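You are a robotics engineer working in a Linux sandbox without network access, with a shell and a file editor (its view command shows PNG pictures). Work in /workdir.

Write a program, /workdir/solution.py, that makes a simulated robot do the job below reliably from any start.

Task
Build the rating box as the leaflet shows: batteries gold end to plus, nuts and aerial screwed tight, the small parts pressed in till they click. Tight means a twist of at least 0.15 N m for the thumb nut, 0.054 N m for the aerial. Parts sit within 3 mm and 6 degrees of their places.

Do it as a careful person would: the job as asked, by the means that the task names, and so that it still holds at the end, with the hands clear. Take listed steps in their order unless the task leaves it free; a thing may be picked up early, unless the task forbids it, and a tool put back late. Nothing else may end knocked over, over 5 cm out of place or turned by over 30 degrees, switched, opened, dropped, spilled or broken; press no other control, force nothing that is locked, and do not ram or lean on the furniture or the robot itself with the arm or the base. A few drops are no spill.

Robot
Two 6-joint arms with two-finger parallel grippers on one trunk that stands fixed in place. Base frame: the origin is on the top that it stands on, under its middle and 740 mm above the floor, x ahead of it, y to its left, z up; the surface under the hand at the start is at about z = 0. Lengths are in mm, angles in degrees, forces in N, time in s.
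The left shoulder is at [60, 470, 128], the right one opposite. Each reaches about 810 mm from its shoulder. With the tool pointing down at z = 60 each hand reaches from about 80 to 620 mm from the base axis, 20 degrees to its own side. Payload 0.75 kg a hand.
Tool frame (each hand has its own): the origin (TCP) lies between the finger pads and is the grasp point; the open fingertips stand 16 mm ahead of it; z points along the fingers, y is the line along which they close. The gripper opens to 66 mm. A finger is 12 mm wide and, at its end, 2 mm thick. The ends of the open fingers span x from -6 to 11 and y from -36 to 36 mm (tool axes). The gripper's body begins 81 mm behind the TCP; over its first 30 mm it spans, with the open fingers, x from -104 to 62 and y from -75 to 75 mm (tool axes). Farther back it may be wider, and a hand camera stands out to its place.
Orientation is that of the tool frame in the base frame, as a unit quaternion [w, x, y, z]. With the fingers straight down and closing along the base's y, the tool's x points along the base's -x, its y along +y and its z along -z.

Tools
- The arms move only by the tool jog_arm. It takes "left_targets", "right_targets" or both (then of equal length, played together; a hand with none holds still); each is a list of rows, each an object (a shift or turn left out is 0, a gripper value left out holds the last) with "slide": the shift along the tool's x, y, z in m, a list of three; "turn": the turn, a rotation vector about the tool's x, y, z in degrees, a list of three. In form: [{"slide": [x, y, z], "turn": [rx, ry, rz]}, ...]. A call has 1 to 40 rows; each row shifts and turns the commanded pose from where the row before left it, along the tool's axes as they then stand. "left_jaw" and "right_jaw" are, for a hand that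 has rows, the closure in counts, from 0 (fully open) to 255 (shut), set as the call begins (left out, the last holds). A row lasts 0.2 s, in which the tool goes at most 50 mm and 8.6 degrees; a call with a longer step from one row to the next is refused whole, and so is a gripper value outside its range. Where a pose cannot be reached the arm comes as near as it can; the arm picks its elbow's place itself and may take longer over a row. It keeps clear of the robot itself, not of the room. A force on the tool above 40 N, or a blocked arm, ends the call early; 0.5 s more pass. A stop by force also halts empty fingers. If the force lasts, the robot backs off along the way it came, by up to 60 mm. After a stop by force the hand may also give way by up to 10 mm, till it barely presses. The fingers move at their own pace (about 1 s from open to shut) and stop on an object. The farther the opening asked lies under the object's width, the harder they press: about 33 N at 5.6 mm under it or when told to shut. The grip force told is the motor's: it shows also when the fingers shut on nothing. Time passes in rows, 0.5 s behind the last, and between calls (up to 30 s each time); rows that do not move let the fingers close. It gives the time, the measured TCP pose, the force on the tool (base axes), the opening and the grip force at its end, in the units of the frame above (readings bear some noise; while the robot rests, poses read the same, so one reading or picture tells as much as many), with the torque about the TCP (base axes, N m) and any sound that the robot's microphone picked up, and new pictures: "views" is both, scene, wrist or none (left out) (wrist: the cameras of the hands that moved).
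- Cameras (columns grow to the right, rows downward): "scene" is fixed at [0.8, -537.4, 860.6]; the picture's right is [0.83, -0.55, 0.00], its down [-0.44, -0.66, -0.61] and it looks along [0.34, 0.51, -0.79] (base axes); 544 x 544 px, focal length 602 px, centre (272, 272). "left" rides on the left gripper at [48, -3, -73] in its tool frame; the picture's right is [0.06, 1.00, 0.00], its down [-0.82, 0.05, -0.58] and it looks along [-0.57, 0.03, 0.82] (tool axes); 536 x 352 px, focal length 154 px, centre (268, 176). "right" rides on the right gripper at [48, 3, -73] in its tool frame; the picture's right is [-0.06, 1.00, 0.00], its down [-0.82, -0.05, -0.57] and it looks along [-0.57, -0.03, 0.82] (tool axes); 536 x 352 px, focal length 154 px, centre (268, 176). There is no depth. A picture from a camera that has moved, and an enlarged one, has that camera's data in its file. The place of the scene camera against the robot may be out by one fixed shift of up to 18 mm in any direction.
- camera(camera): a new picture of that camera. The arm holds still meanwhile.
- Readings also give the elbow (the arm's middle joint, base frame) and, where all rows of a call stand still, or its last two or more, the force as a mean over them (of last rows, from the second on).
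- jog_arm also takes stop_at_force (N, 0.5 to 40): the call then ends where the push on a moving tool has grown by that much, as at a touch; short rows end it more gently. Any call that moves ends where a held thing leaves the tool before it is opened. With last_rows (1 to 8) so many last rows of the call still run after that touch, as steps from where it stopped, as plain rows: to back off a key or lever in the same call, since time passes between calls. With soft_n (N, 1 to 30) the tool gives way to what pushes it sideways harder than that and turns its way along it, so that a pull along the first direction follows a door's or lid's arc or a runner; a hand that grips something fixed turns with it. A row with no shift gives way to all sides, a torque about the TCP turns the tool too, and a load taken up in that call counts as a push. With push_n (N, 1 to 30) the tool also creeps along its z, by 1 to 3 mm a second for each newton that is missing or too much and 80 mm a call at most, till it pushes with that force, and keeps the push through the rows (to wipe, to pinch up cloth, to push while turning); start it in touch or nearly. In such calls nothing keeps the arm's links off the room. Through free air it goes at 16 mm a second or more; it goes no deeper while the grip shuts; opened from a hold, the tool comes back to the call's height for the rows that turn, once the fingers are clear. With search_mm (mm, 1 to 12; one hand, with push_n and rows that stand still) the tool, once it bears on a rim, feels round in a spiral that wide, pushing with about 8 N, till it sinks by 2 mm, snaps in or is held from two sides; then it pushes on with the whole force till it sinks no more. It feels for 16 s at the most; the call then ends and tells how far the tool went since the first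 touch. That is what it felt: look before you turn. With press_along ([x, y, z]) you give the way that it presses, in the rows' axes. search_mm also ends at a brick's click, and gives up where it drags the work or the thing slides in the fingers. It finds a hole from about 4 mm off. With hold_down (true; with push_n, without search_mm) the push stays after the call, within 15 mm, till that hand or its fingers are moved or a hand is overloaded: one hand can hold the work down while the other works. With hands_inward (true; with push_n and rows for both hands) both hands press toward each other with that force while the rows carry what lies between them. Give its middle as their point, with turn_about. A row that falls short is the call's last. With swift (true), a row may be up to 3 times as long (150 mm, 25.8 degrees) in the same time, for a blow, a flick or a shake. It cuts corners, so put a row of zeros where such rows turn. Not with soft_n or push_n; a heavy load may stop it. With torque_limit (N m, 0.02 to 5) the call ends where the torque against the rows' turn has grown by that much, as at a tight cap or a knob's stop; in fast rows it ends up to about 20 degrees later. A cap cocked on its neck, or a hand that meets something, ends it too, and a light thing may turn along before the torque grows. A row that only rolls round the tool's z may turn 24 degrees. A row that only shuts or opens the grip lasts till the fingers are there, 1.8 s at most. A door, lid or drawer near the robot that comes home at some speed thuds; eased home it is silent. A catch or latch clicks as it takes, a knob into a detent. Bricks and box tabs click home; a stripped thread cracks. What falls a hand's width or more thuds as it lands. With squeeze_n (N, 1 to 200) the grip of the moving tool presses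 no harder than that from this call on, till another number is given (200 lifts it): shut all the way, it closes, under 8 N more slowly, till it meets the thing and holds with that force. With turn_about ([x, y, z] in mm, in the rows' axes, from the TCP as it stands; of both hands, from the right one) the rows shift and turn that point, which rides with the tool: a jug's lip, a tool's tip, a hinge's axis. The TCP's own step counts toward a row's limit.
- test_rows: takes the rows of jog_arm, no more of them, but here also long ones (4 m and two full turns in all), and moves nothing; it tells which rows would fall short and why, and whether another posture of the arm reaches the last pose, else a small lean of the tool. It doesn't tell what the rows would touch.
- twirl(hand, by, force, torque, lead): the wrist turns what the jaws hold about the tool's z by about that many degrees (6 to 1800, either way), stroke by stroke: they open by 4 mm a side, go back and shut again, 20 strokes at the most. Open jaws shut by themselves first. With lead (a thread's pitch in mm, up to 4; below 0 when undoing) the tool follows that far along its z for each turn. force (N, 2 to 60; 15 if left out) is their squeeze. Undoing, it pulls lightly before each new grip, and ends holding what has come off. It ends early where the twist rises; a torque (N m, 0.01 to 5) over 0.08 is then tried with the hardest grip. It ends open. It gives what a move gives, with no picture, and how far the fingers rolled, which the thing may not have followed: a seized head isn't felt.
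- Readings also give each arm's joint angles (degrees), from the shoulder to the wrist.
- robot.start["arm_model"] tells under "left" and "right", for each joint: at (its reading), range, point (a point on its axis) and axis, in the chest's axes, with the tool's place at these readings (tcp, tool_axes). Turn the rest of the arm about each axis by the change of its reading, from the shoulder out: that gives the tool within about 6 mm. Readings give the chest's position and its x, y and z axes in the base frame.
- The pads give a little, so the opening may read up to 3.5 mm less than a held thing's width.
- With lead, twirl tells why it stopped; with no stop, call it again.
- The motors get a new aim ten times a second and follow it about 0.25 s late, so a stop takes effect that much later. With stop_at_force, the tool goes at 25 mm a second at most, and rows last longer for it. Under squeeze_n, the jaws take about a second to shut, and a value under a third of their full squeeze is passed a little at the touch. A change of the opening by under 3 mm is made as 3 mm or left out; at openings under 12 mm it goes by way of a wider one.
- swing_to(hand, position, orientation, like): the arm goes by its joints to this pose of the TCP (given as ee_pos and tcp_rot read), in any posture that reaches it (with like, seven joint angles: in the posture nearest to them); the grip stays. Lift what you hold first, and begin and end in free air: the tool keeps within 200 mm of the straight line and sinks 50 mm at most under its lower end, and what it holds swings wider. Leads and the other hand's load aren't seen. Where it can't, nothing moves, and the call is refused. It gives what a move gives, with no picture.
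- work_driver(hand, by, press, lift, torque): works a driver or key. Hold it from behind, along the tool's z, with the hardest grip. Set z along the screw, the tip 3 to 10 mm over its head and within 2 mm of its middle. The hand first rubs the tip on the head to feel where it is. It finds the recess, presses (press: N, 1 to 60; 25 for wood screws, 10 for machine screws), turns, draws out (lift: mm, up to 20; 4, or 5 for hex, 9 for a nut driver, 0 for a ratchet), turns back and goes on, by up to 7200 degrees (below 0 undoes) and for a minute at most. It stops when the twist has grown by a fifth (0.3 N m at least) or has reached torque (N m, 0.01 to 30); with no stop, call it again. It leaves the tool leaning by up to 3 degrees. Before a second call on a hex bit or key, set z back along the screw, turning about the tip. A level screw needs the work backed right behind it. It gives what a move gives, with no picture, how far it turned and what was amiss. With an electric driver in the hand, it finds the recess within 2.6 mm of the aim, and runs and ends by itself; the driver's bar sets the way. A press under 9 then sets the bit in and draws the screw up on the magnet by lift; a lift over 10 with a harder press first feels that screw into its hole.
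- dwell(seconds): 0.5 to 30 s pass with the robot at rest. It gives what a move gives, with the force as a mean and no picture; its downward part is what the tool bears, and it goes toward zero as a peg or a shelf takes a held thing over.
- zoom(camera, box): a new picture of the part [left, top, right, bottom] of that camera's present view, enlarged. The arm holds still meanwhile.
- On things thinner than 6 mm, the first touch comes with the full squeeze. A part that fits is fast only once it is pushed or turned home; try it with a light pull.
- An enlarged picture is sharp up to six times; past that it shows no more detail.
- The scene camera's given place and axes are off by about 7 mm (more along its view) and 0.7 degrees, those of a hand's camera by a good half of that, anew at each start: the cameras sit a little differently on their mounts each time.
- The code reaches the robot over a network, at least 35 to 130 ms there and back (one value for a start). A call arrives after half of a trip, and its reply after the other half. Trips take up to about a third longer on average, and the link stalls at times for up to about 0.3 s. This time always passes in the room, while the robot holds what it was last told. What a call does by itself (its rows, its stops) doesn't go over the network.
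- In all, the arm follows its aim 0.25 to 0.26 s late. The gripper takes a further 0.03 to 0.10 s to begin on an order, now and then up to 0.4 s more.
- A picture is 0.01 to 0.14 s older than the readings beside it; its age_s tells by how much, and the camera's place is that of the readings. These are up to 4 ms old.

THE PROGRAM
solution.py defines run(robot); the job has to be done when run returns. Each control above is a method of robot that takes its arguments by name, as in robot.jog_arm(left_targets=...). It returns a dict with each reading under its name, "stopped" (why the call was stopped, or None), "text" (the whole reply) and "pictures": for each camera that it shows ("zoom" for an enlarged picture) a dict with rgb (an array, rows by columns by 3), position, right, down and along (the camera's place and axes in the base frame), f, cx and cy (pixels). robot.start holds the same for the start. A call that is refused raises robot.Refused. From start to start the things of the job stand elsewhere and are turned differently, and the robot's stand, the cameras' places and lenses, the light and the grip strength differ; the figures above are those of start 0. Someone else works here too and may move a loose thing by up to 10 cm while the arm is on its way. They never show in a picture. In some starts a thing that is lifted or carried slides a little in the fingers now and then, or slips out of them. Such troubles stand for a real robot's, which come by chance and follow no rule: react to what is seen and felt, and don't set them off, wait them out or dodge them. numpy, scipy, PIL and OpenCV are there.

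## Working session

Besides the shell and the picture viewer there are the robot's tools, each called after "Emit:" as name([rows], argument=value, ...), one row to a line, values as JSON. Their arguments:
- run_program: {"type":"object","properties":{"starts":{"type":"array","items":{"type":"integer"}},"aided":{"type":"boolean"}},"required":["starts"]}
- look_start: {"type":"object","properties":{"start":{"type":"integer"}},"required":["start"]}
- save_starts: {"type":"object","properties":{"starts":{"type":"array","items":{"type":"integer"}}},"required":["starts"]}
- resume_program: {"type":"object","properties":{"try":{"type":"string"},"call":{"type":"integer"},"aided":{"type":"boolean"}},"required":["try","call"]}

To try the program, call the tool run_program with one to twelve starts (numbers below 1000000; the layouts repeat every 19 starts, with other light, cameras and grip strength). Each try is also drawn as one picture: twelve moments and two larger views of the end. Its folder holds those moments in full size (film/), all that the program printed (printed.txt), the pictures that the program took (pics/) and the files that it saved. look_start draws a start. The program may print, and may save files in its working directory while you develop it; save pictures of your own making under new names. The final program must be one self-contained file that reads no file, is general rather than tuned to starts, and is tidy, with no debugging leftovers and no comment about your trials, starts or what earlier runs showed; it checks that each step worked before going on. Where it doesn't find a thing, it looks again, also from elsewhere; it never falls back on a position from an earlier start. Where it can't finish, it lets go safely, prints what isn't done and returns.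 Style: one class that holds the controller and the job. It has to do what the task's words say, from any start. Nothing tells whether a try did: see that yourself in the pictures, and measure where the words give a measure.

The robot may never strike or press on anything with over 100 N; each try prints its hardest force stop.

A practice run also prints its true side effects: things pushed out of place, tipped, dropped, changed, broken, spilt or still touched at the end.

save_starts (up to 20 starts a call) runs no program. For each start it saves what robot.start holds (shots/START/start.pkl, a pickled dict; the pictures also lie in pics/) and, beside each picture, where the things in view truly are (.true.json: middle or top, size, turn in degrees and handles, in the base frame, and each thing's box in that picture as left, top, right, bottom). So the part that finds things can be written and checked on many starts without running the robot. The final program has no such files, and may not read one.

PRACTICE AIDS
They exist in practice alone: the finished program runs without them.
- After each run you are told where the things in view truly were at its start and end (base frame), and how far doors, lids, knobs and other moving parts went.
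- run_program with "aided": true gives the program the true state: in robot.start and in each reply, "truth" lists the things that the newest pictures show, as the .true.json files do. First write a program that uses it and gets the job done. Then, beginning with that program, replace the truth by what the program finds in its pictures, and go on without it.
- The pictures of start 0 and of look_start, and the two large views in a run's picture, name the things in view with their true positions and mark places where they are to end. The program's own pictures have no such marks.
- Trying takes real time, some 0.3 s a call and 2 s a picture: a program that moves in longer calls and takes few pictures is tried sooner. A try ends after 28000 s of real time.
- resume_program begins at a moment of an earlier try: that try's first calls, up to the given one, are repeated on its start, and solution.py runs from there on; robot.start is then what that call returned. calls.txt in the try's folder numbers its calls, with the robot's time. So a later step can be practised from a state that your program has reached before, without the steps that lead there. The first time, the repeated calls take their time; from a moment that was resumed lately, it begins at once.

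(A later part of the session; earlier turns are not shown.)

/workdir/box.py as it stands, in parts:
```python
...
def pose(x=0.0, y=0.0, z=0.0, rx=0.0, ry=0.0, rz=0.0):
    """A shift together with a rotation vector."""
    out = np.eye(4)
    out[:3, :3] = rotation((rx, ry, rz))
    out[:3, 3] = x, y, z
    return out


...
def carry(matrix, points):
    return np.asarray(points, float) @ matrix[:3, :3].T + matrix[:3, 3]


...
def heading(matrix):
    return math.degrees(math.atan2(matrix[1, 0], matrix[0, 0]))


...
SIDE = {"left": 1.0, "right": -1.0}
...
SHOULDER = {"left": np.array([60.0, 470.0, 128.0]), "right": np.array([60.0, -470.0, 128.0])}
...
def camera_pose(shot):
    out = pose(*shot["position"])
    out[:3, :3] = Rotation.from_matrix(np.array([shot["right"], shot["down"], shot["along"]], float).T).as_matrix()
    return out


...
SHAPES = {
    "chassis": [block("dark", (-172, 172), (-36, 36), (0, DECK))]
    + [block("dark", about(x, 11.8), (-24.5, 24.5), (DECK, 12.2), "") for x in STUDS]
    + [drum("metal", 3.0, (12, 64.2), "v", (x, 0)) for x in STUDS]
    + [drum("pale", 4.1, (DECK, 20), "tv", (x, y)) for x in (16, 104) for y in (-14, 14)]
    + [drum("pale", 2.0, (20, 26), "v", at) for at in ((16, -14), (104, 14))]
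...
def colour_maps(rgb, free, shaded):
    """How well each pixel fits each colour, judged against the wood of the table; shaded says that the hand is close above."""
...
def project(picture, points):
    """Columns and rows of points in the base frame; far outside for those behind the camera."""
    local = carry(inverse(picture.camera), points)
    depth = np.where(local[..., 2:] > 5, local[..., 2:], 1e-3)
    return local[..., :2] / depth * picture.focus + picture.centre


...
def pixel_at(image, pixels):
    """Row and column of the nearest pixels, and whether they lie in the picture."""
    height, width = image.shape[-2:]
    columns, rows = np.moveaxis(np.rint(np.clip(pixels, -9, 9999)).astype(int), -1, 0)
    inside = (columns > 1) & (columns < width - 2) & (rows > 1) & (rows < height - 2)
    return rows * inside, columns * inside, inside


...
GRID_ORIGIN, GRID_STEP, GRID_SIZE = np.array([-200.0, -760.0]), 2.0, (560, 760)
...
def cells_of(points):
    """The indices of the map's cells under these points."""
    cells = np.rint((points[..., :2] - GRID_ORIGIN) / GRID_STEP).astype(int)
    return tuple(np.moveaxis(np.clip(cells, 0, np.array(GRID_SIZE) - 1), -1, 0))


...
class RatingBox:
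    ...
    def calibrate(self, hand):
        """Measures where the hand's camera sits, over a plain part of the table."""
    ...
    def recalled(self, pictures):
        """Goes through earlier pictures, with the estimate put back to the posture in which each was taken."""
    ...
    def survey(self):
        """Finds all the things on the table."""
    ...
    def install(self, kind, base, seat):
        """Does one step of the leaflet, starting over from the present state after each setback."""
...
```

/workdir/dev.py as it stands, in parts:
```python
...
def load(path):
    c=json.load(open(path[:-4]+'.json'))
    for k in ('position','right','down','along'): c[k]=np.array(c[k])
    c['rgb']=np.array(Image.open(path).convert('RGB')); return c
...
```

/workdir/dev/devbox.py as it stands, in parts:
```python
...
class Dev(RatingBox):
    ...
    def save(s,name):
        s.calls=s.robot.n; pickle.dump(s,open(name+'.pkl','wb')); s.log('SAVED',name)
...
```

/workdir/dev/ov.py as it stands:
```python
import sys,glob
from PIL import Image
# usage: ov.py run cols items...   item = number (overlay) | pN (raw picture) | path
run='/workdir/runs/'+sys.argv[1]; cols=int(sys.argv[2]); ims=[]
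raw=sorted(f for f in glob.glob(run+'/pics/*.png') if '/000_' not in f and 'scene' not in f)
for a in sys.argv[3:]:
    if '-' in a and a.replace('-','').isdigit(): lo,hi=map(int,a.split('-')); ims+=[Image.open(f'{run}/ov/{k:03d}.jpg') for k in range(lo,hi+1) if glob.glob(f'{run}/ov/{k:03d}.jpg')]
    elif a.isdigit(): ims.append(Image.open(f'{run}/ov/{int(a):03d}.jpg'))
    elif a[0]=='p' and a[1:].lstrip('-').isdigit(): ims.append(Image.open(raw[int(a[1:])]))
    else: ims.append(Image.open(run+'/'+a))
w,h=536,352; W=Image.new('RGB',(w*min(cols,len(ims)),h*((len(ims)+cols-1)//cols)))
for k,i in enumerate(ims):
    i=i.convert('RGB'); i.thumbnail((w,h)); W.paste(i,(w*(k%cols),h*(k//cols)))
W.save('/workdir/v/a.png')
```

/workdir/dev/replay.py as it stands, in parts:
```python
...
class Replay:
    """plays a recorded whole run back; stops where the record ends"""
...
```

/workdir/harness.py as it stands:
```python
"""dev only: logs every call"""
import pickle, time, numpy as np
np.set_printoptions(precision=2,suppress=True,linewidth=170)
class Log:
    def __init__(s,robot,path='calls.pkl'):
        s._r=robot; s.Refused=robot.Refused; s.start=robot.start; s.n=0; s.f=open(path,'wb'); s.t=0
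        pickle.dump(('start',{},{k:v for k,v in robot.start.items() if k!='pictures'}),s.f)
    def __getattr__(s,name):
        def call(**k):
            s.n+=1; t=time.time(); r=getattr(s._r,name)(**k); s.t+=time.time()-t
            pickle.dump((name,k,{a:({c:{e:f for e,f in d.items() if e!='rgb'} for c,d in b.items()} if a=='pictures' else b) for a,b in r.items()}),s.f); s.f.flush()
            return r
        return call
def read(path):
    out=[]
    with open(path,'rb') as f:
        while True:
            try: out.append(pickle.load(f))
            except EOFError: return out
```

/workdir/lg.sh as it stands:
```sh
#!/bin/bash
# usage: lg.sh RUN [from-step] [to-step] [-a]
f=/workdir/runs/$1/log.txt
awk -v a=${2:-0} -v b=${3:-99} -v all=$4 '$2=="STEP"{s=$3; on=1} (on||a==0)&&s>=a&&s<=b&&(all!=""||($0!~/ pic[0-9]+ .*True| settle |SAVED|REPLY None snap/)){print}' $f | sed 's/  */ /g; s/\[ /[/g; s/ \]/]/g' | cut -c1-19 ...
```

View /workdir/v/a.png

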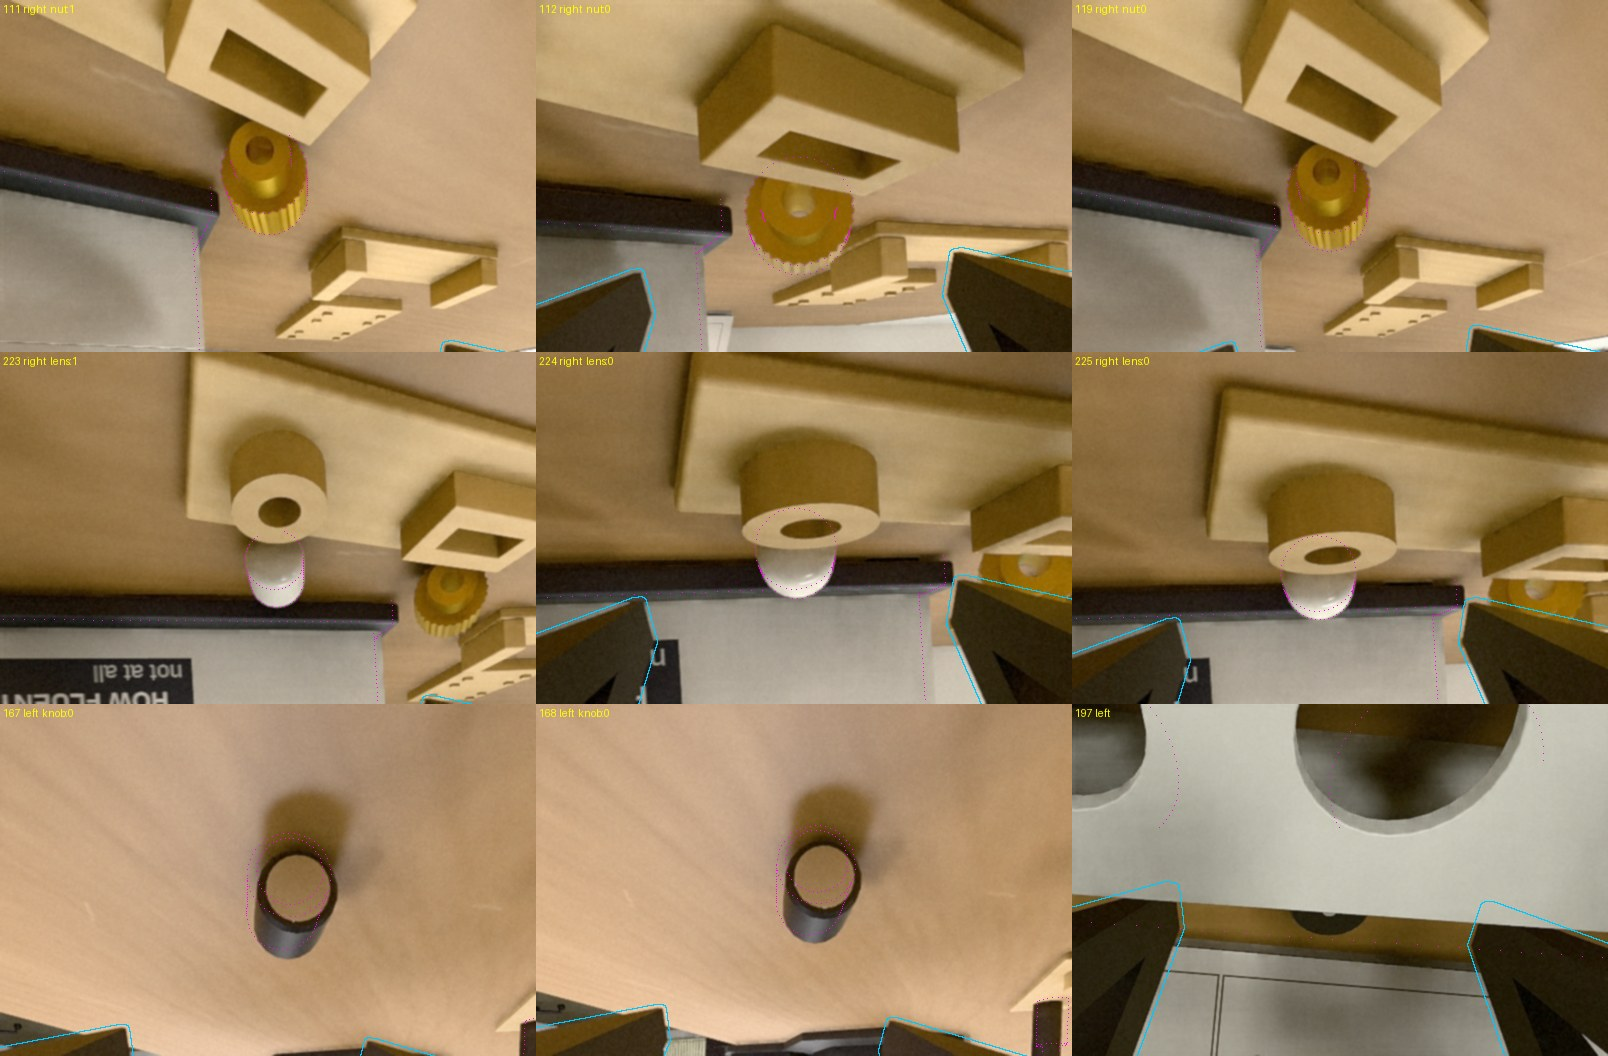

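```bash
cd /workdir && g(){ echo "=== $1 $2"; ./lg.sh 051_start$1 $2 $2 -a | grep -v "SAVED\|settle\|chassis True\|hood True" | cut -c1-175 | awk '/DROPPED/{on=1} on' | head -$3; }; g 13 14 16; g 15 1 16; echo; ./lg.sh 051_start3 5 5 -a | grep -v "SAVED\|settle" | cut -c1-175 | awk '/DROPPED/{on=1} on' | head -12;  g 12 15 12; g 0 2 8; g 15 14 8
```

```text
=== 13 14
740 DROPPED lens from [286. -175. 241.]
740 SETBACK RuntimeError: dropped ['hand_over', 'travel', 'glide', 'drift', 'send']
746 SIGHTED [147, 148, 149] [(0.83, 48, [289, -180, 9]), (0.78, 0, [288, -181, 10]), (0.77, 90, [289, -179, 8]), (0.72, 48, [284, -99, 62])]
746 pic147 lens True score 0.68 share 0.65 moved [-0.4 -0.6 -0.1 0.3 -0.8 -7.7]
746 pic148 lens True score 0.81 share 0.83 moved [1.6 1.3 0.5 0.3 0.1 3.8]
750 EXAMINE [150, 151] [(0.67, 48, [288, -179, 9]), (0.64, 0, [287, -182, 10]), (0.63, 90, [288, -178, 8]), (0.55, 180, [290, -176, 10])]
756 SIGHTED [147, 148, 149, 152, 153, 154] [(0.77, 0, [285, -183, 10]), (0.77, 48, [289, -180, 9]), (0.72, 90, [287, -180, 8]), (0.71, 48, [284, -99, 62])]
756 pic147 lens True score 0.72 share 0.72 moved [0.4 2.9 0.1 0.1 -0.7 -0.2]
756 pic148 lens True score 0.79 share 0.79 moved [3.3 0.4 0.2 0.1 0.5 -0.2]
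756 pic154 lens True score 0.86 share 0.85 moved [-0.5 -0.3 -0.1 0.1 0.3 -0.]
760 EXAMINE [155, 156] [(0.58, 90, [288, -180, 8]), (0.58, 48, [288, -180, 9]), (0.56, 0, [286, -182, 10]), (0.51, 90, [285, -179, 8])]
766 SIGHTED [152, 153, 154, 157, 158, 159] [(0.73, 0, [285, -183, 10]), (0.71, 48, [289, -180, 9]), (0.69, 90, [287, -181, 8]), (0.65, 0, [479, -110, 10])]
766 pic154 lens True score 0.85 share 0.85 moved [0.6 1.5 0.3 0.2 0.3 0.]
766 pic157 lens True score 0.83 share 0.79 moved [2.5 1.4 0.7 -0.7 -1. 0.]
766 pic158 lens True score 0.78 share 0.71 moved [0.7 1.2 0.2 -0.1 -0. -0.1]
770 EXAMINE [160, 161] [(0.57, 90, [241, -107, 8]), (0.54, 48, [288, -180, 9]), (0.51, 90, [288, -180, 8]), (0.51, 0, [287, -182, 10])]
=== 15 1
97 DROPPED battery from [329. 254. 118.]
97 SETBACK RuntimeError: dropped ['insert', 'travel', 'glide', 'drift', 'send']
103 SIGHTED [28, 29, 30] [(0.83, 90, [286, 288, 7]), (0.79, 90, [286, 285, 15]), (0.79, 90, [288, 290, 15]), (0.7, 90, [284, 302, 7])]
103 pic29 battery True score 0.74 share 0.96 moved [2. 0.4 -0.1 -0.5 -0. 0.1]
103 pic30 battery True score 0.84 share 0.87 moved [-1. -0.2 -0.2 -0.3 0.1 0.1]
107 EXAMINE [31, 32] [(0.87, 90, [287, 287, 7]), (0.81, 90, [288, 284, 7])]
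113 SIGHTED [28, 29, 30, 33, 34, 35] [(0.79, 90, [286, 288, 7]), (0.73, 90, [287, 291, 15]), (0.73, 90, [286, 284, 15]), (0.66, 90, [285, 303, 7])]
113 pic29 battery True score 0.74 share 0.96 moved [1.6 0.3 -0.1 -0.5 -0. 0.1]
113 pic30 battery True score 0.84 share 0.85 moved [-0.7 -0.2 -0.2 -0.1 0. 0.1]
113 pic35 battery True score 0.79 share 0.95 moved [1.8 -0.1 -0. 0. -0.1 -0.8]
117 EXAMINE [36, 37] [(0.81, 90, [287, 287, 7]), (0.75, 90, [287, 284, 15]), (0.72, 90, [287, 284, 7])]
123 SIGHTED [33, 34, 35, 38, 39, 40] [(0.72, 90, [288, 288, 7]), (0.68, 0, [286, 276, 24]), (0.66, 90, [288, 289, 15]), (0.66, 0, [283, 273, 24])]
123 pic35 battery True score 0.79 share 0.95 moved [0.7 -0. -0.1 -0.3 0. -1.6]
123 pic40 battery True score 0.73 share 0.91 moved [0.6 1. -0.2 -0.3 0. 0.7]
127 EXAMINE [41, 42] [(0.77, 90, [287, 287, 7]), (0.73, 90, [288, 284, 7])]
133 SIGHTED [38, 39, 40, 43, 44, 45] [(0.66, 0, [284, 273, 24]), (0.64, 90, [289, 288, 7]), (0.6, 90, [288, 288, 15]), (0.59, 90, [212, 3, 15])]

278 DROPPED hood from [304. 95. 115.]
278 SETBACK RuntimeError: dropped ['insert', 'travel', 'glide', 'drift', 'send']
280 pic78 chassis True score 0.88 share 0.88 moved [0.7 1.8 -0.1 0.3 -0.1 -0.1]
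282 pic79 chassis True score 0.91 share 0.86 moved [-0.3 -0.1 -0.1 -0. 0.2 0.2]
286 pic81 chassis True score 0.82 share 0.85 moved [-0.1 0.9 -0.8 0.1 0. -0.2]
289 pic82 chassis True score 0.87 share 0.93 moved [0.9 0.5 0.5 0.1 0. -0.1]
292 pic83 chassis True score 0.81 share 0.87 moved [-1.2 0.1 0.1 -0.2 0.1 -0.]
294 pic84 chassis True score 0.87 share 0.85 moved [2.8 0.6 0.9 0. -0.3 -0.1]
299 pic86 chassis True score 0.87 share 0.97 moved [0.6 0.4 0.4 0.1 -0. -0.1]
303 pic88 chassis True score 0.84 share 0.89 moved [-0.7 -0.9 -0.2 -0. -0.1 -0.1]
306 pic89 chassis True score 0.77 share 0.89 moved [-1.3 0.9 -0.5 0.1 0.1 -0.1]
308 pic90 chassis True score 0.89 share 0.89 moved [1.8 -1.5 1.4 -0.2 -0.2 -0.]
=== 12 15
968 DROPPED aerial from [346. -105. 93.]
968 SETBACK RuntimeError: dropped ['insert', 'travel', 'glide', 'drift', 'send']
975 SIGHTED [186, 187, 188] [(0.75, 0, [339, -117, 90]), (0.7, 90, [345, -98, 60]), (0.65, 90, [331, 11, 60]), (0.64, 90, [364, -118, 60])]
975 pic187 aerial True score 0.84 share 0.87 moved [5.3 -0.6 1.3 -0.4 -4.8 0.3]
979 EXAMINE [189, 190] [(0.84, 180, [384, -42, 38]), (0.84, 180, [380, -48, 38]), (0.8, 0, [337, -117, 90]), (0.71, 180, [372, -63, 38])]
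979 pic189 aerial False score 0.00 share 0.00 moved [-0. -0. -0. 0. 0. -0.]
986 SIGHTED [186, 187, 188, 191, 192, 193] [(0.79, 90, [324, -87, 60]), (0.78, 90, [306, -48, 8]), (0.71, 0, [335, -109, 90]), (0.7, 90, [298, -30, 8])]
986 pic186 aerial False score 0.00 share 0.00 moved [0. 0. -0. -0. 0. 0.]
986 pic187 aerial False score 0.00 share 0.00 moved [0. 0. -0. 0. -0. -0.]
986 pic191 aerial True score 0.84 share 0.67 moved [-0.3 1.4 1.1 -0.7 -0.4 1.1]
992 EXAMINE [194, 195] [(0.93, 180, [367, -117, 38]), (0.68, 90, [421, -258, 8]), (0.68, 90, [306, -117, 8]), (0.67, 90, [309, -98, 8])]
1000 SIGHTED [191, 192, 193, 196, 197, 198] [(0.77, 90, [307, -45, 8]), (0.75, 0, [335, -109, 90]), (0.71, 90, [325, -89, 60]), (0.7, 90, [397, 148, 8])]
=== 0 2
106 DROPPED board from [386. 89. 115.]
106 SETBACK RuntimeError: dropped ['insert', 'travel', 'glide', 'drift', 'send']
113 SIGHTED [34, 35, 36] [(0.89, 180, [403, 171, 4]), (0.86, 180, [400, 171, 13]), (0.61, 180, [406, 204, 4]), (0.56, 0, [406, 172, 22])]
113 pic34 board True score 0.84 share 1.00 moved [5.4 0.5 0.8 -0. -0.2 1.]
117 EXAMINE [37, 38] [(0.87, 180, [403, 171, 13]), (0.86, 180, [405, 163, 13]), (0.61, 180, [408, 205, 4]), (0.58, 180, [403, 204, 4])]
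117 pic37 board True score 0.85 share 1.00 moved [1.4 0.1 0. -0. -0. 0.2]
117 pic38 board False score 0.56 share 0.97 moved [0. 0. -0. -0. -0. -0.]
118 FOUND board ([404.0, 171.0, 13.0], 180) pics 34-38 true ['([397.0, 172.0, 5.0], 169)']
=== 15 14
1476 DROPPED lens from [284. -125. 236.]
1476 SETBACK RuntimeError: dropped ['hand_over', 'travel', 'glide', 'drift', 'send']
1482 SIGHTED [366, 367, 368] [(0.84, 180, [59, -16, 10]), (0.7, 48, [58, -15, 9]), (0.68, 90, [375, -88, 8]), (0.67, 48, [58, -15, 9])]
1482 pic368 lens True score 0.81 share 0.89 moved [-0.4 0.6 0.4 0.5 0.6 -0.1]
1486 EXAMINE [369, 370] [(0.89, 180, [58, -16, 10]), (0.81, 0, [58, -16, 10]), (0.58, 48, [57, -17, 9]), (0.48, 90, [59, -17, 8])]
1486 pic369 lens True score 0.87 share 0.91 moved [0. -0. 0.1 0.2 0.5 0.3]
1486 pic370 lens True score 0.64 share 0.90 moved [-0.3 -1.1 -1. -0.3 -0.3 -1.2]
1487 FOUND lens ([58.0, -17.0, 10.0], 180) pics 366-370 true ['([56.0, -14.0, 10.0], 180)']
```

```bash
cd /workdir && python dev/ov.py 051_start13 3 150 151 ../051_start15/ov/031.jpg ../051_start15/ov/032.jpg ../051_start3/ov/078.jpg ../051_start3/ov/079.jpg ../051_start12/ov/187.jpg ../051_start12/ov/189.jpg ../051_start0/ov/037.jpg; grep -h "FOUND\|FINAL" runs/051_start3/log.txt runs/051_start12/log.txt | grep "hood\|aerial" | cut -c1-200 | head
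```

```text
334 FOUND hood None pics 78-101 true ['([479.0, 24.0, 28.0], 90)']
391 FOUND hood None pics 102-125 true ['([479.0, 24.0, 28.0], 90)']
448 FOUND hood None pics 126-149 true ['([479.0, 24.0, 28.0], 90)']
505 FOUND hood None pics 150-173 true ['([479.0, 24.0, 28.0], 90)']
562 FOUND hood None pics 174-197 true ['([479.0, 24.0, 28.0], 90)']
1032 FOUND aerial ([327.0, -67.0, 60.0], 89) pics 186-210 true []
1035 FINAL chassis [352.0, 18.0] -95.0 | lens [98.  5. 58.] yaw -125 tilt 0 | knob [-113.    3.   62.] yaw -122 tilt 0 | blue [66.  4. 54.] yaw -33 tilt 0 | green [31.  4. 54.] yaw 165 tilt 0 | yellow
```

View /workdir/v/a.png

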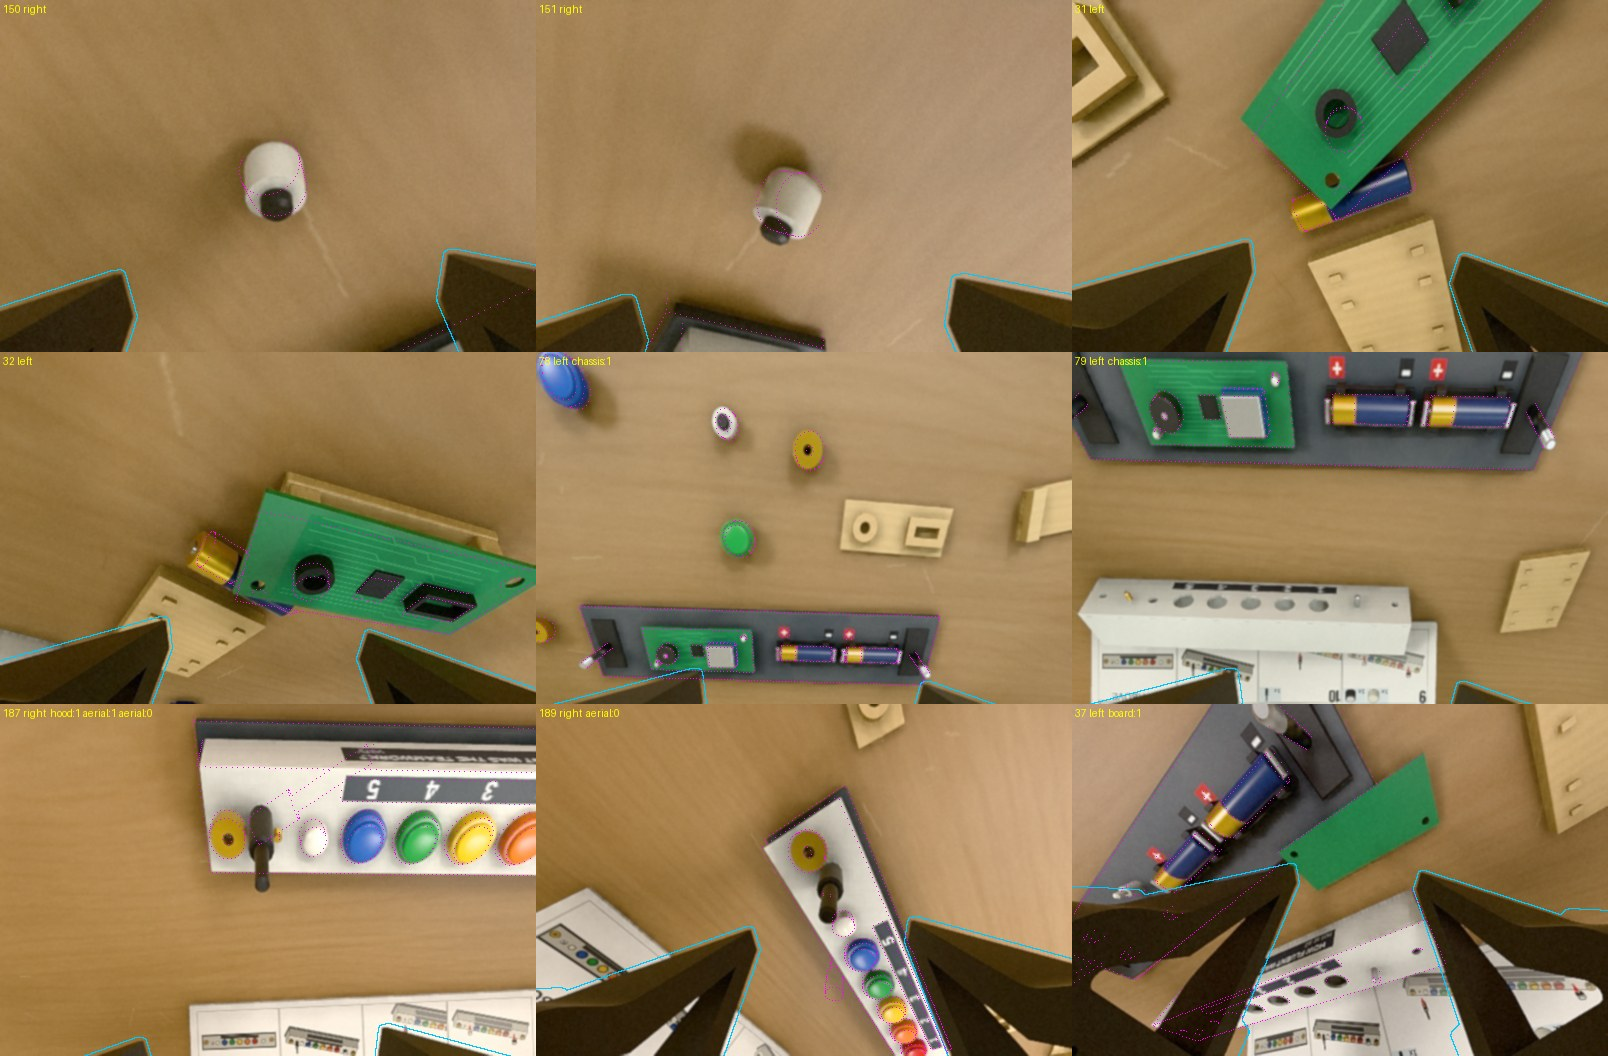

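```bash
cd /workdir && cat > dev/t.py <<'E'
import sys; sys.path[:0]=['/workdir/dev']
from devbox import *
import json
out=[]
for s,box in ((14,(120,330,320,530)),(14,(320,220,480,380)),(14,(390,20,544,230))):
    p=json.load(open(f'shots/{s}/pics/000_scene.json')); pic=SimpleNamespace(camera=camera_pose(p),focus=p['f'],centre=np.array([p['cx'],p['cy']]))
    im=Image.open(f'shots/{s}/pics/000_scene.png').convert('RGB').point(lambda v:255*(v/255)**.5).crop(box); k=560/max(im.size); im=im.resize((int(im.width*k),int(im.height*k)),Image.BICUBIC); d=ImageDraw.Draw(im)
    a=np.linspace(0,6.283,40)
    for c,rings in (((60,470),((108,0),(72,22),(72,75),(50,80),(50,150))),((60,-470),((108,0),(72,22),(72,75),(50,80),(50,150))),((0,0),((48,0),(48,40),(30,150)))):
        for r,z in rings:
            P=(project(pic,np.column_stack([c[0]+r*np.cos(a),c[1]+r*np.sin(a),z+0*a]))-box[:2])*k
            for x,y in P: d.ellipse((x-1,y-1,x+1,y+1),fill=(255,0,255) if z in(0,80,40) else (0,255,255) if z!=150 else (255,255,0))
    out.append(im)
W=Image.new('RGB',(1680,560))
for i,im in enumerate(out): W.paste(im,(560*i,0))
W.save('v/a.png')
E
python dev/t.py
```

```text
(no output)
```

View /workdir/v/a.png

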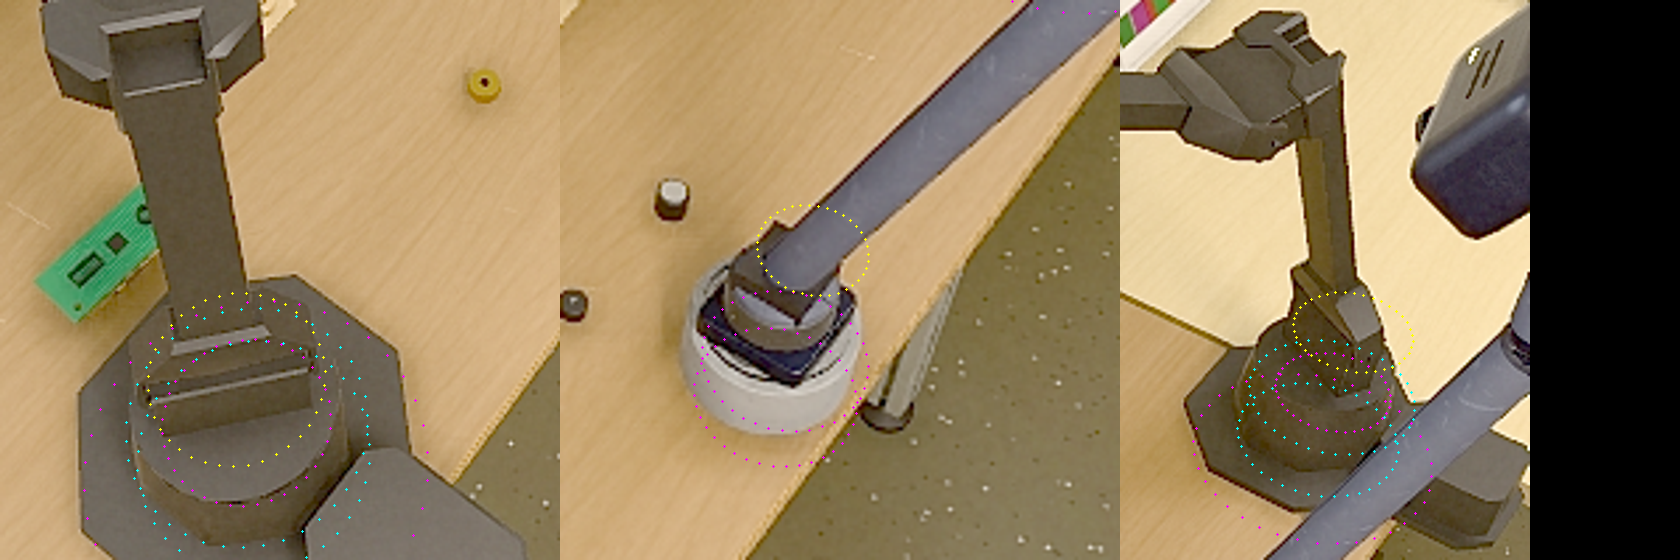

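```bash
cd /workdir && cat > dev/t.py <<'E'
import sys; sys.path[:0]=['/workdir/dev']
from replay import *
import box
os.makedirs('/tmp/rp',exist_ok=True); os.chdir('/tmp/rp')
class D(Dev):
    def log(s,*a): pass
    def draw(s,p): pass
    def map_table(s,pictures):
        for p in pictures: p.rgb=p.rgb.astype(np.float16); del p.colours
        pickle.dump((s,pictures),open(f'/tmp/rp/map{N}.pkl','wb')); raise SystemError
for N in map(int,sys.argv[1:]):
    run=glob.glob(f'/workdir/runs/05[01]_start{N}')[0].split('/')[-1]
    b=D(Replay(run)); b.__class__=D
    try:
        for h in SIDE: b.calibrate(h)
        b.survey()
    except SystemError as e: print(N,e)
E
df -h /tmp | tail -1; time (python dev/t.py 0 1 2 3 4 5 6 7 8 17 > /tmp/a.txt 2>&1 & python dev/t.py 9 10 11 12 13 14 15 16 18 > /tmp/b.txt 2>&1; wait); cat /tmp/a.txt /tmp/b.txt | tr '\n' ' '; ls -la /tmp/rp | head -5
```

```text
/dev/vda        252G  5.1G   77G   7% /
0  1  2  3  4  5  6  7  8  17  9  10  11  12  13  14  15  16  18  total 306304
drwxr-xr-x 3 agent agent     4096 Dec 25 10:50 .
drwxrwxrwt 5 root  root      4096 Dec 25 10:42 ..
-rw-r--r-- 1 agent agent    11789 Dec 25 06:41 log.txt
-rw-r--r-- 1 agent agent 16503098 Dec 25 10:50 map0.pkl
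real	0m54.811s
user	1m44.070s
sys	0m1.650s
```

```bash
cd /workdir && cat > dev/mt.py <<'E'
import sys; sys.path[:0]=['/workdir/dev']
from devbox import *
import box
class D(Dev):
    def log(s,*a): pass
    def draw(s,p): pass
def load(N):
    b,P=pickle.load(open(f'/tmp/rp/map{N}.pkl','rb'))
    for p in P: p.rgb=p.rgb.astype(np.float32); p.colours=colour_maps(p.rgb,p.free,False)
    b.fixtures=[(SHAPES["mast"], pose())] + [(SHAPES["arm base"], pose(*at[:2])) for at in SHOULDER.values()]
    for t in b.things: t.shape=SHAPES[t.kind]
    return b,P
if __name__=='__main__':
    ims=[]; orig=box.leaflet_foot
    def lf(c):
        r=orig(c); im=np.zeros((*GRID_SIZE,3),np.uint8)+90; im[c<0]=(170,120,60); im[c>0]=255
        if r is not None:
            for p in np.linspace(-210,210,200): im[cells_of(carry(r,(0,p,0)))]=(255,0,0)
        ims.append(im[250:520,130:630][::-1,::-1]); print(N,None if r is None else (r[:2,3],round(heading(r)))); return r
    box.leaflet_foot=lf
    for N in map(int,sys.argv[1:]):
        b,P=load(N); b.map_table(P)
    while len(ims)%3: ims.append(ims[0]*0)
    Image.fromarray(np.vstack([np.hstack(ims[i:i+3]) for i in range(0,len(ims),3)])).save('/workdir/v/a.png')
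E
python dev/mt.py 17 18 7 10 0 14
```

```text
17 None
18 None
7 (array([580., 150.]), -3)
10 (array([580., -30.]), 3)
0 (array([568., 110.]), 0)
14 (array([574., 150.]), 0)
```

View /workdir/v/a.png

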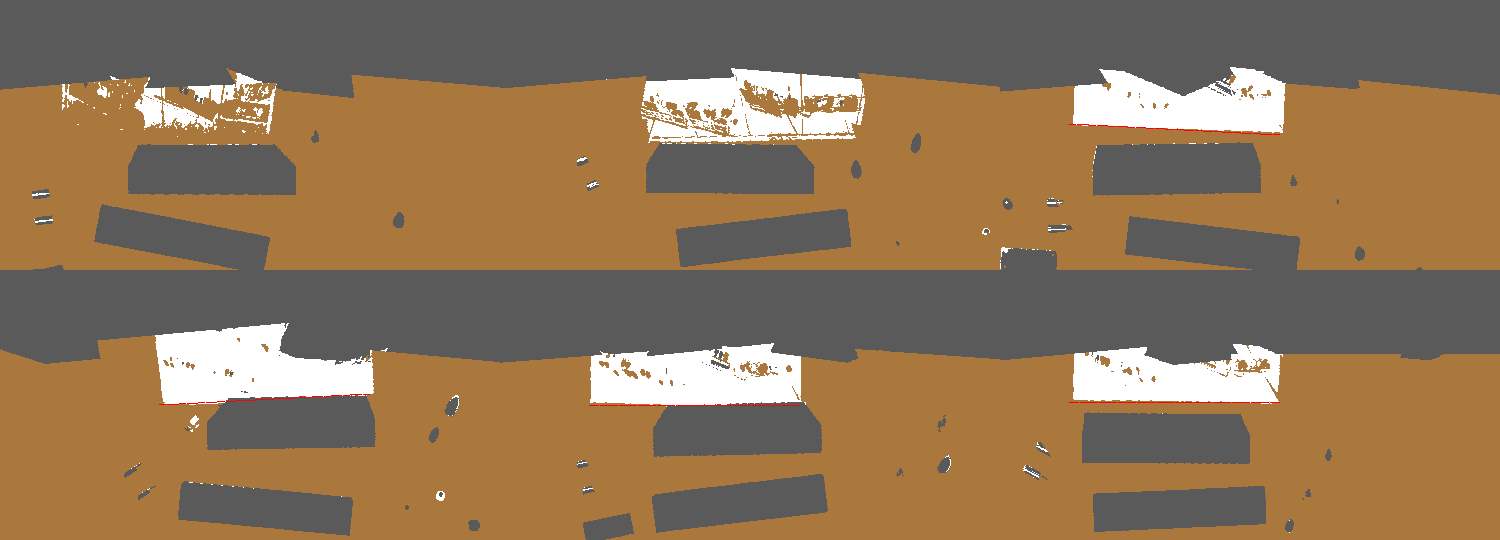

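```bash
cd /workdir && cat > dev/t.py <<'E'
from mt import *
for N in range(19):
    b,P=load(N); o=f'{N:2d} '
    for hand in SIDE:
        W=[];H=[]
        for p in b.recalled([p for p in P if p.hand==hand]):
            hue,sat,val=cv2.split(cv2.cvtColor(p.rgb/255,cv2.COLOR_RGB2HSV)); w=p.free&(np.abs(hue-33)<13)&(sat>0.3)&(val>0.18); W.append(np.median(p.rgb[w],0))
            pts=carry(b.hood.pose,[(x,20,ROOF) for x in range(-140,140,10)]); r,c,i=pixel_at(p.free,project(p,pts)); i&=p.free[r,c]
            if i.sum()>5: H.append(np.median(p.rgb[r[i],c[i]],0))
        W=np.array(W); w=np.median(W,0); h=np.median(H,0) if H else w*np.nan
        o+=f'| wood G{w[1]:4.0f} {w[0]/w[1]:.2f} {w[2]/w[1]:.2f} (sd {np.std(W[:,0]/W[:,1]):.3f} {np.std(W[:,2]/W[:,1]):.3f}) hood {h[0]/h[1]:.2f} {h[2]/h[1]:.2f} ratio {w[0]/w[1]/(h[0]/h[1]):.2f} {w[2]/w[1]/(h[2]/h[1]):.2f} '
    print(o)
E
cd dev && python t.py
```

```text
 0 | wood G 117 1.36 0.62 (sd 0.027 0.050) hood 1.04 0.93 ratio 1.31 0.67 | wood G 106 1.44 0.56 (sd 0.023 0.042) hood 1.08 0.90 ratio 1.33 0.62 
 1 | wood G 151 1.31 0.69 (sd 0.015 0.026) hood 1.02 0.95 ratio 1.28 0.73 | wood G 147 1.38 0.66 (sd 0.027 0.040) hood 1.05 0.93 ratio 1.31 0.71 
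 2 | wood G 123 1.33 0.58 (sd 0.022 0.052) hood 1.02 0.87 ratio 1.31 0.66 | wood G 105 1.40 0.55 (sd 0.030 0.063) hood 1.05 0.88 ratio 1.34 0.62 
 3 | wood G 118 1.30 0.61 (sd 0.023 0.050) hood 0.99 0.92 ratio 1.32 0.67 | wood G 131 1.35 0.59 (sd 0.030 0.056) hood 1.03 0.89 ratio 1.31 0.66 
 4 | wood G 129 1.27 0.64 (sd 0.010 0.014) hood 1.00 0.91 ratio 1.28 0.70 | wood G  96 1.35 0.52 (sd 0.027 0.059) hood 1.00 0.89 ratio 1.35 0.59 
 5 | wood G 120 1.36 0.60 (sd 0.016 0.033) hood 1.04 0.89 ratio 1.30 0.67 | wood G 118 1.38 0.54 (sd 0.017 0.038) hood 1.05 0.85 ratio 1.32 0.64 
 6 | wood G 114 1.30 0.56 (sd 0.026 0.067) hood 0.99 0.88 ratio 1.32 0.64 | wood G 110 1.36 0.53 (sd 0.028 0.066) hood 1.03 0.86 ratio 1.32 0.62 
 7 | wood G 123 1.38 0.65 (sd 0.023 0.037) hood 1.06 0.93 ratio 1.30 0.70 | wood G 107 1.42 0.63 (sd 0.027 0.046) hood 1.06 0.94 ratio 1.33 0.66 
 8 | wood G 121 1.38 0.60 (sd 0.018 0.032) hood 1.06 0.89 ratio 1.30 0.67 | wood G 115 1.45 0.57 (sd 0.021 0.035) hood 1.10 0.87 ratio 1.32 0.66 
 9 | wood G 119 1.30 0.65 (sd 0.016 0.022) hood 1.03 0.90 ratio 1.27 0.72 | wood G 105 1.35 0.56 (sd 0.035 0.066) hood 1.00 0.92 ratio 1.34 0.61 
10 | wood G 133 1.31 0.70 (sd 0.008 0.008) hood 1.04 0.95 ratio 1.26 0.74 | wood G 122 1.33 0.67 (sd 0.025 0.039) hood 1.02 0.94 ratio 1.30 0.71 
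11 | wood G 108 1.38 0.58 (sd 0.022 0.046) hood 1.05 0.88 ratio 1.31 0.66 | wood G 117 1.39 0.54 (sd 0.026 0.049) hood 1.03 0.89 ratio 1.34 0.61 
12 | wood G 123 1.33 0.64 (sd 0.007 0.009) hood 1.05 0.90 ratio 1.27 0.72 | wood G 123 1.37 0.60 (sd 0.037 0.062) hood 1.04 0.91 ratio 1.32 0.66 
13 | wood G 121 1.39 0.58 (sd 0.022 0.045) hood 1.05 0.88 ratio 1.33 0.65 | wood G 118 1.35 0.58 (sd 0.022 0.046) hood 1.02 0.90 ratio 1.32 0.64 
14 | wood G 144 1.37 0.63 (sd 0.026 0.043) hood 1.05 0.90 ratio 1.30 0.70 | wood G 126 1.43 0.58 (sd 0.021 0.036) hood 1.07 0.91 ratio 1.33 0.64 
15 | wood G 106 1.32 0.59 (sd 0.021 0.049) hood 1.01 0.90 ratio 1.31 0.66 | wood G  90 1.39 0.51 (sd 0.024 0.052) hood 1.04 0.90 ratio 1.33 0.57 
16 | wood G 124 1.31 0.65 (sd 0.022 0.028) hood nan nan ratio nan nan | wood G  91 1.38 0.54 (sd 0.032 0.054) hood 1.04 0.90 ratio 1.33 0.60 
17 | wood G 122 1.46 0.57 (sd 0.022 0.041) hood 1.12 0.85 ratio 1.30 0.67 | wood G 124 1.38 0.54 (sd 0.022 0.043) hood 1.04 0.88 ratio 1.33 0.61 
18 | wood G 117 1.40 0.57 (sd 0.016 0.030) hood 1.06 0.86 ratio 1.32 0.66 | wood G 105 1.45 0.55 (sd 0.021 0.038) hood 1.11 0.85 ratio 1.32 0.65 
```

```bash
cd /workdir && cp box.py /tmp/box_051.py && cat > dev/cg.py <<'E'
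import sys; sys.path[:0]=['/workdir/dev']
from replay import *
os.makedirs('/tmp/rp/cg',exist_ok=True); os.chdir('/tmp/rp')
small={12:[0,4,6,9,13,15],13:[1,3,7,10,14],15:[1,4,7,8,14],16:[3,4,6,12,13,15],1:[2,4,6,13,15],2:[2,5,8,14]}
class D(Dev):
    def log(s,*a): pass
    def draw(s,p): pass
    def save(s,n): pass
    def dump(s,tag,pic,*a):
        q=SimpleNamespace(**{k:v for k,v in vars(pic).items() if k not in('colours','levels')}); q.rgb=q.rgb.astype(np.float16)
        pickle.dump((s,q,a,s.truth),open(f'/tmp/rp/cg/{N}_{pic.n:03d}_{tag}_{a[0].kind}.pkl','wb'))
    def check_grip(s,pic,thing): s.dump('grip',pic,thing); return super().check_grip(pic,thing)
    def measure_base(s,pic,base): s.dump('base',pic,base); return super().measure_base(pic,base)
for N in map(int,sys.argv[1:]):
    run=glob.glob(f'/workdir/runs/05[01]_start{N}')[0].split('/')[-1]
    b=D(Replay(run)); b.drops=small.get(N,[]); b.skip=N in small; b.patience=4 if N in small else 5
    try: b.run()
    except SystemError as e: print(N,e)
    print(N,'done',b.robot.n,b.npic)
E
time (python dev/cg.py 16 4 5 > /tmp/a.txt 2>&1 & python dev/cg.py 15 6 > /tmp/b.txt 2>&1; wait); tail -n 3 /tmp/a.txt /tmp/b.txt | cut -c1-200; ls /tmp/rp/cg | wc -l
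```

```text
==> /tmp/a.txt <==
4 done 154 45
5 replay parts at 85: zoom
5 done 85 26

==> /tmp/b.txt <==
15 done 89 26
6 replay parts at 81: jog_arm
6 done 81 32
67
real	1m17.184s
user	2m7.690s
sys	0m2.250s
```

```bash
cd /workdir && rm -f /tmp/rp/cg/* && python - <<'E'
s=open('dev/cg.py').read()
s=s[:s.index('for N in map')]+'''
for N in map(int,sys.argv[1:]):
    run=glob.glob(f'/workdir/runs/051_start{N}')[0].split('/')[-1]
    for i in range(15):
        f=f'/workdir/runs/{run}/done{i}.pkl'
        if not os.path.exists(f): continue
        b=pickle.load(open(f,'rb')); b.__class__=D; b.robot=Replay(run); R=b.robot
        while R.n<b.calls: R.n+=1; R.k+=len(R.L[R.n][2].get('pictures',{}))
        kind,base,seat=STEPS[i+1]; b.skip=False; b.setbacks=0
        try: b.install(kind,getattr(b,base),seat)
        except (SystemError,RuntimeError) as e: print(N,i+1,e)
'''
open('dev/cg.py','w').write(s)
E
time (python dev/cg.py 16 12 > /tmp/a.txt 2>&1 & python dev/cg.py 15 13 > /tmp/b.txt 2>&1; wait); cat /tmp/a.txt /tmp/b.txt | grep parts | cut -c1-200; ls /tmp/rp/cg | wc -l
```

```text
16 1 replay parts at 84: camera
16 2 replay parts at 93: camera
16 3 replay parts at 129: zoom
16 4 replay parts at 257: zoom
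16 5 replay parts at 346: camera
16 6 replay parts at 380: zoom
16 7 replay parts at 500: zoom
16 8 replay parts at 589: zoom
16 9 replay parts at 619: zoom
16 10 replay parts at 646: zoom
16 11 replay parts at 672: zoom
16 12 replay parts at 700: zoom
16 13 replay parts at 986: zoom
16 14 replay parts at 1045: zoom
16 15 replay parts at 1097: zoom
12 1 replay parts at 86: zoom
12 2 replay parts at 113: camera
12 3 replay parts at 152: zoom
12 4 replay parts at 186: zoom
12 5 replay parts at 283: camera
12 6 replay parts at 315: zoom
12 7 replay parts at 467: zoom
12 8 replay parts at 569: zoom
12 9 replay parts at 611: zoom
12 10 replay parts at 714: zoom
12 11 replay parts at 742: zoom
12 12 replay parts at 775: zoom
12 13 replay parts at 799: zoom
12 14 replay parts at 884: zoom
12 15 replay parts at 947: zoom
15 1 replay parts at 88: zoom
15 2 replay parts at 421: camera
15 3 replay parts at 449: zoom
15 4 replay parts at 472: zoom
15 6 replay parts at 535: zoom
15 7 replay parts at 821: zoom
15 8 replay parts at 1253: zoom
15 9 replay parts at 1334: zoom
15 10 replay parts at 1358: zoom
15 11 replay parts at 1384: zoom
15 12 replay parts at 1410: zoom
15 13 replay parts at 1441: zoom
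15 14 replay parts at 1464: zoom
15 15 replay parts at 1493: zoom
13 1 replay parts at 85: jog_arm
13 2 replay parts at 124: camera
13 3 replay parts at 147: zoom
13 4 replay parts at 199: zoom
13 5 replay parts at 223: camera
13 6 replay parts at 262: zoom
13 7 replay parts at 350: zoom
13 8 replay parts at 469: zoom
13 9 replay parts at 500: zoom
13 10 replay parts at 541: zoom
13 11 replay parts at 641: zoom
13 12 replay parts at 676: zoom
13 13 replay parts at 704: jog_arm
13 14 replay parts at 730: zoom
13 15 replay parts at 1142: zoom
14
real	0m20.538s
user	0m35.657s
sys	0m0.653s
```

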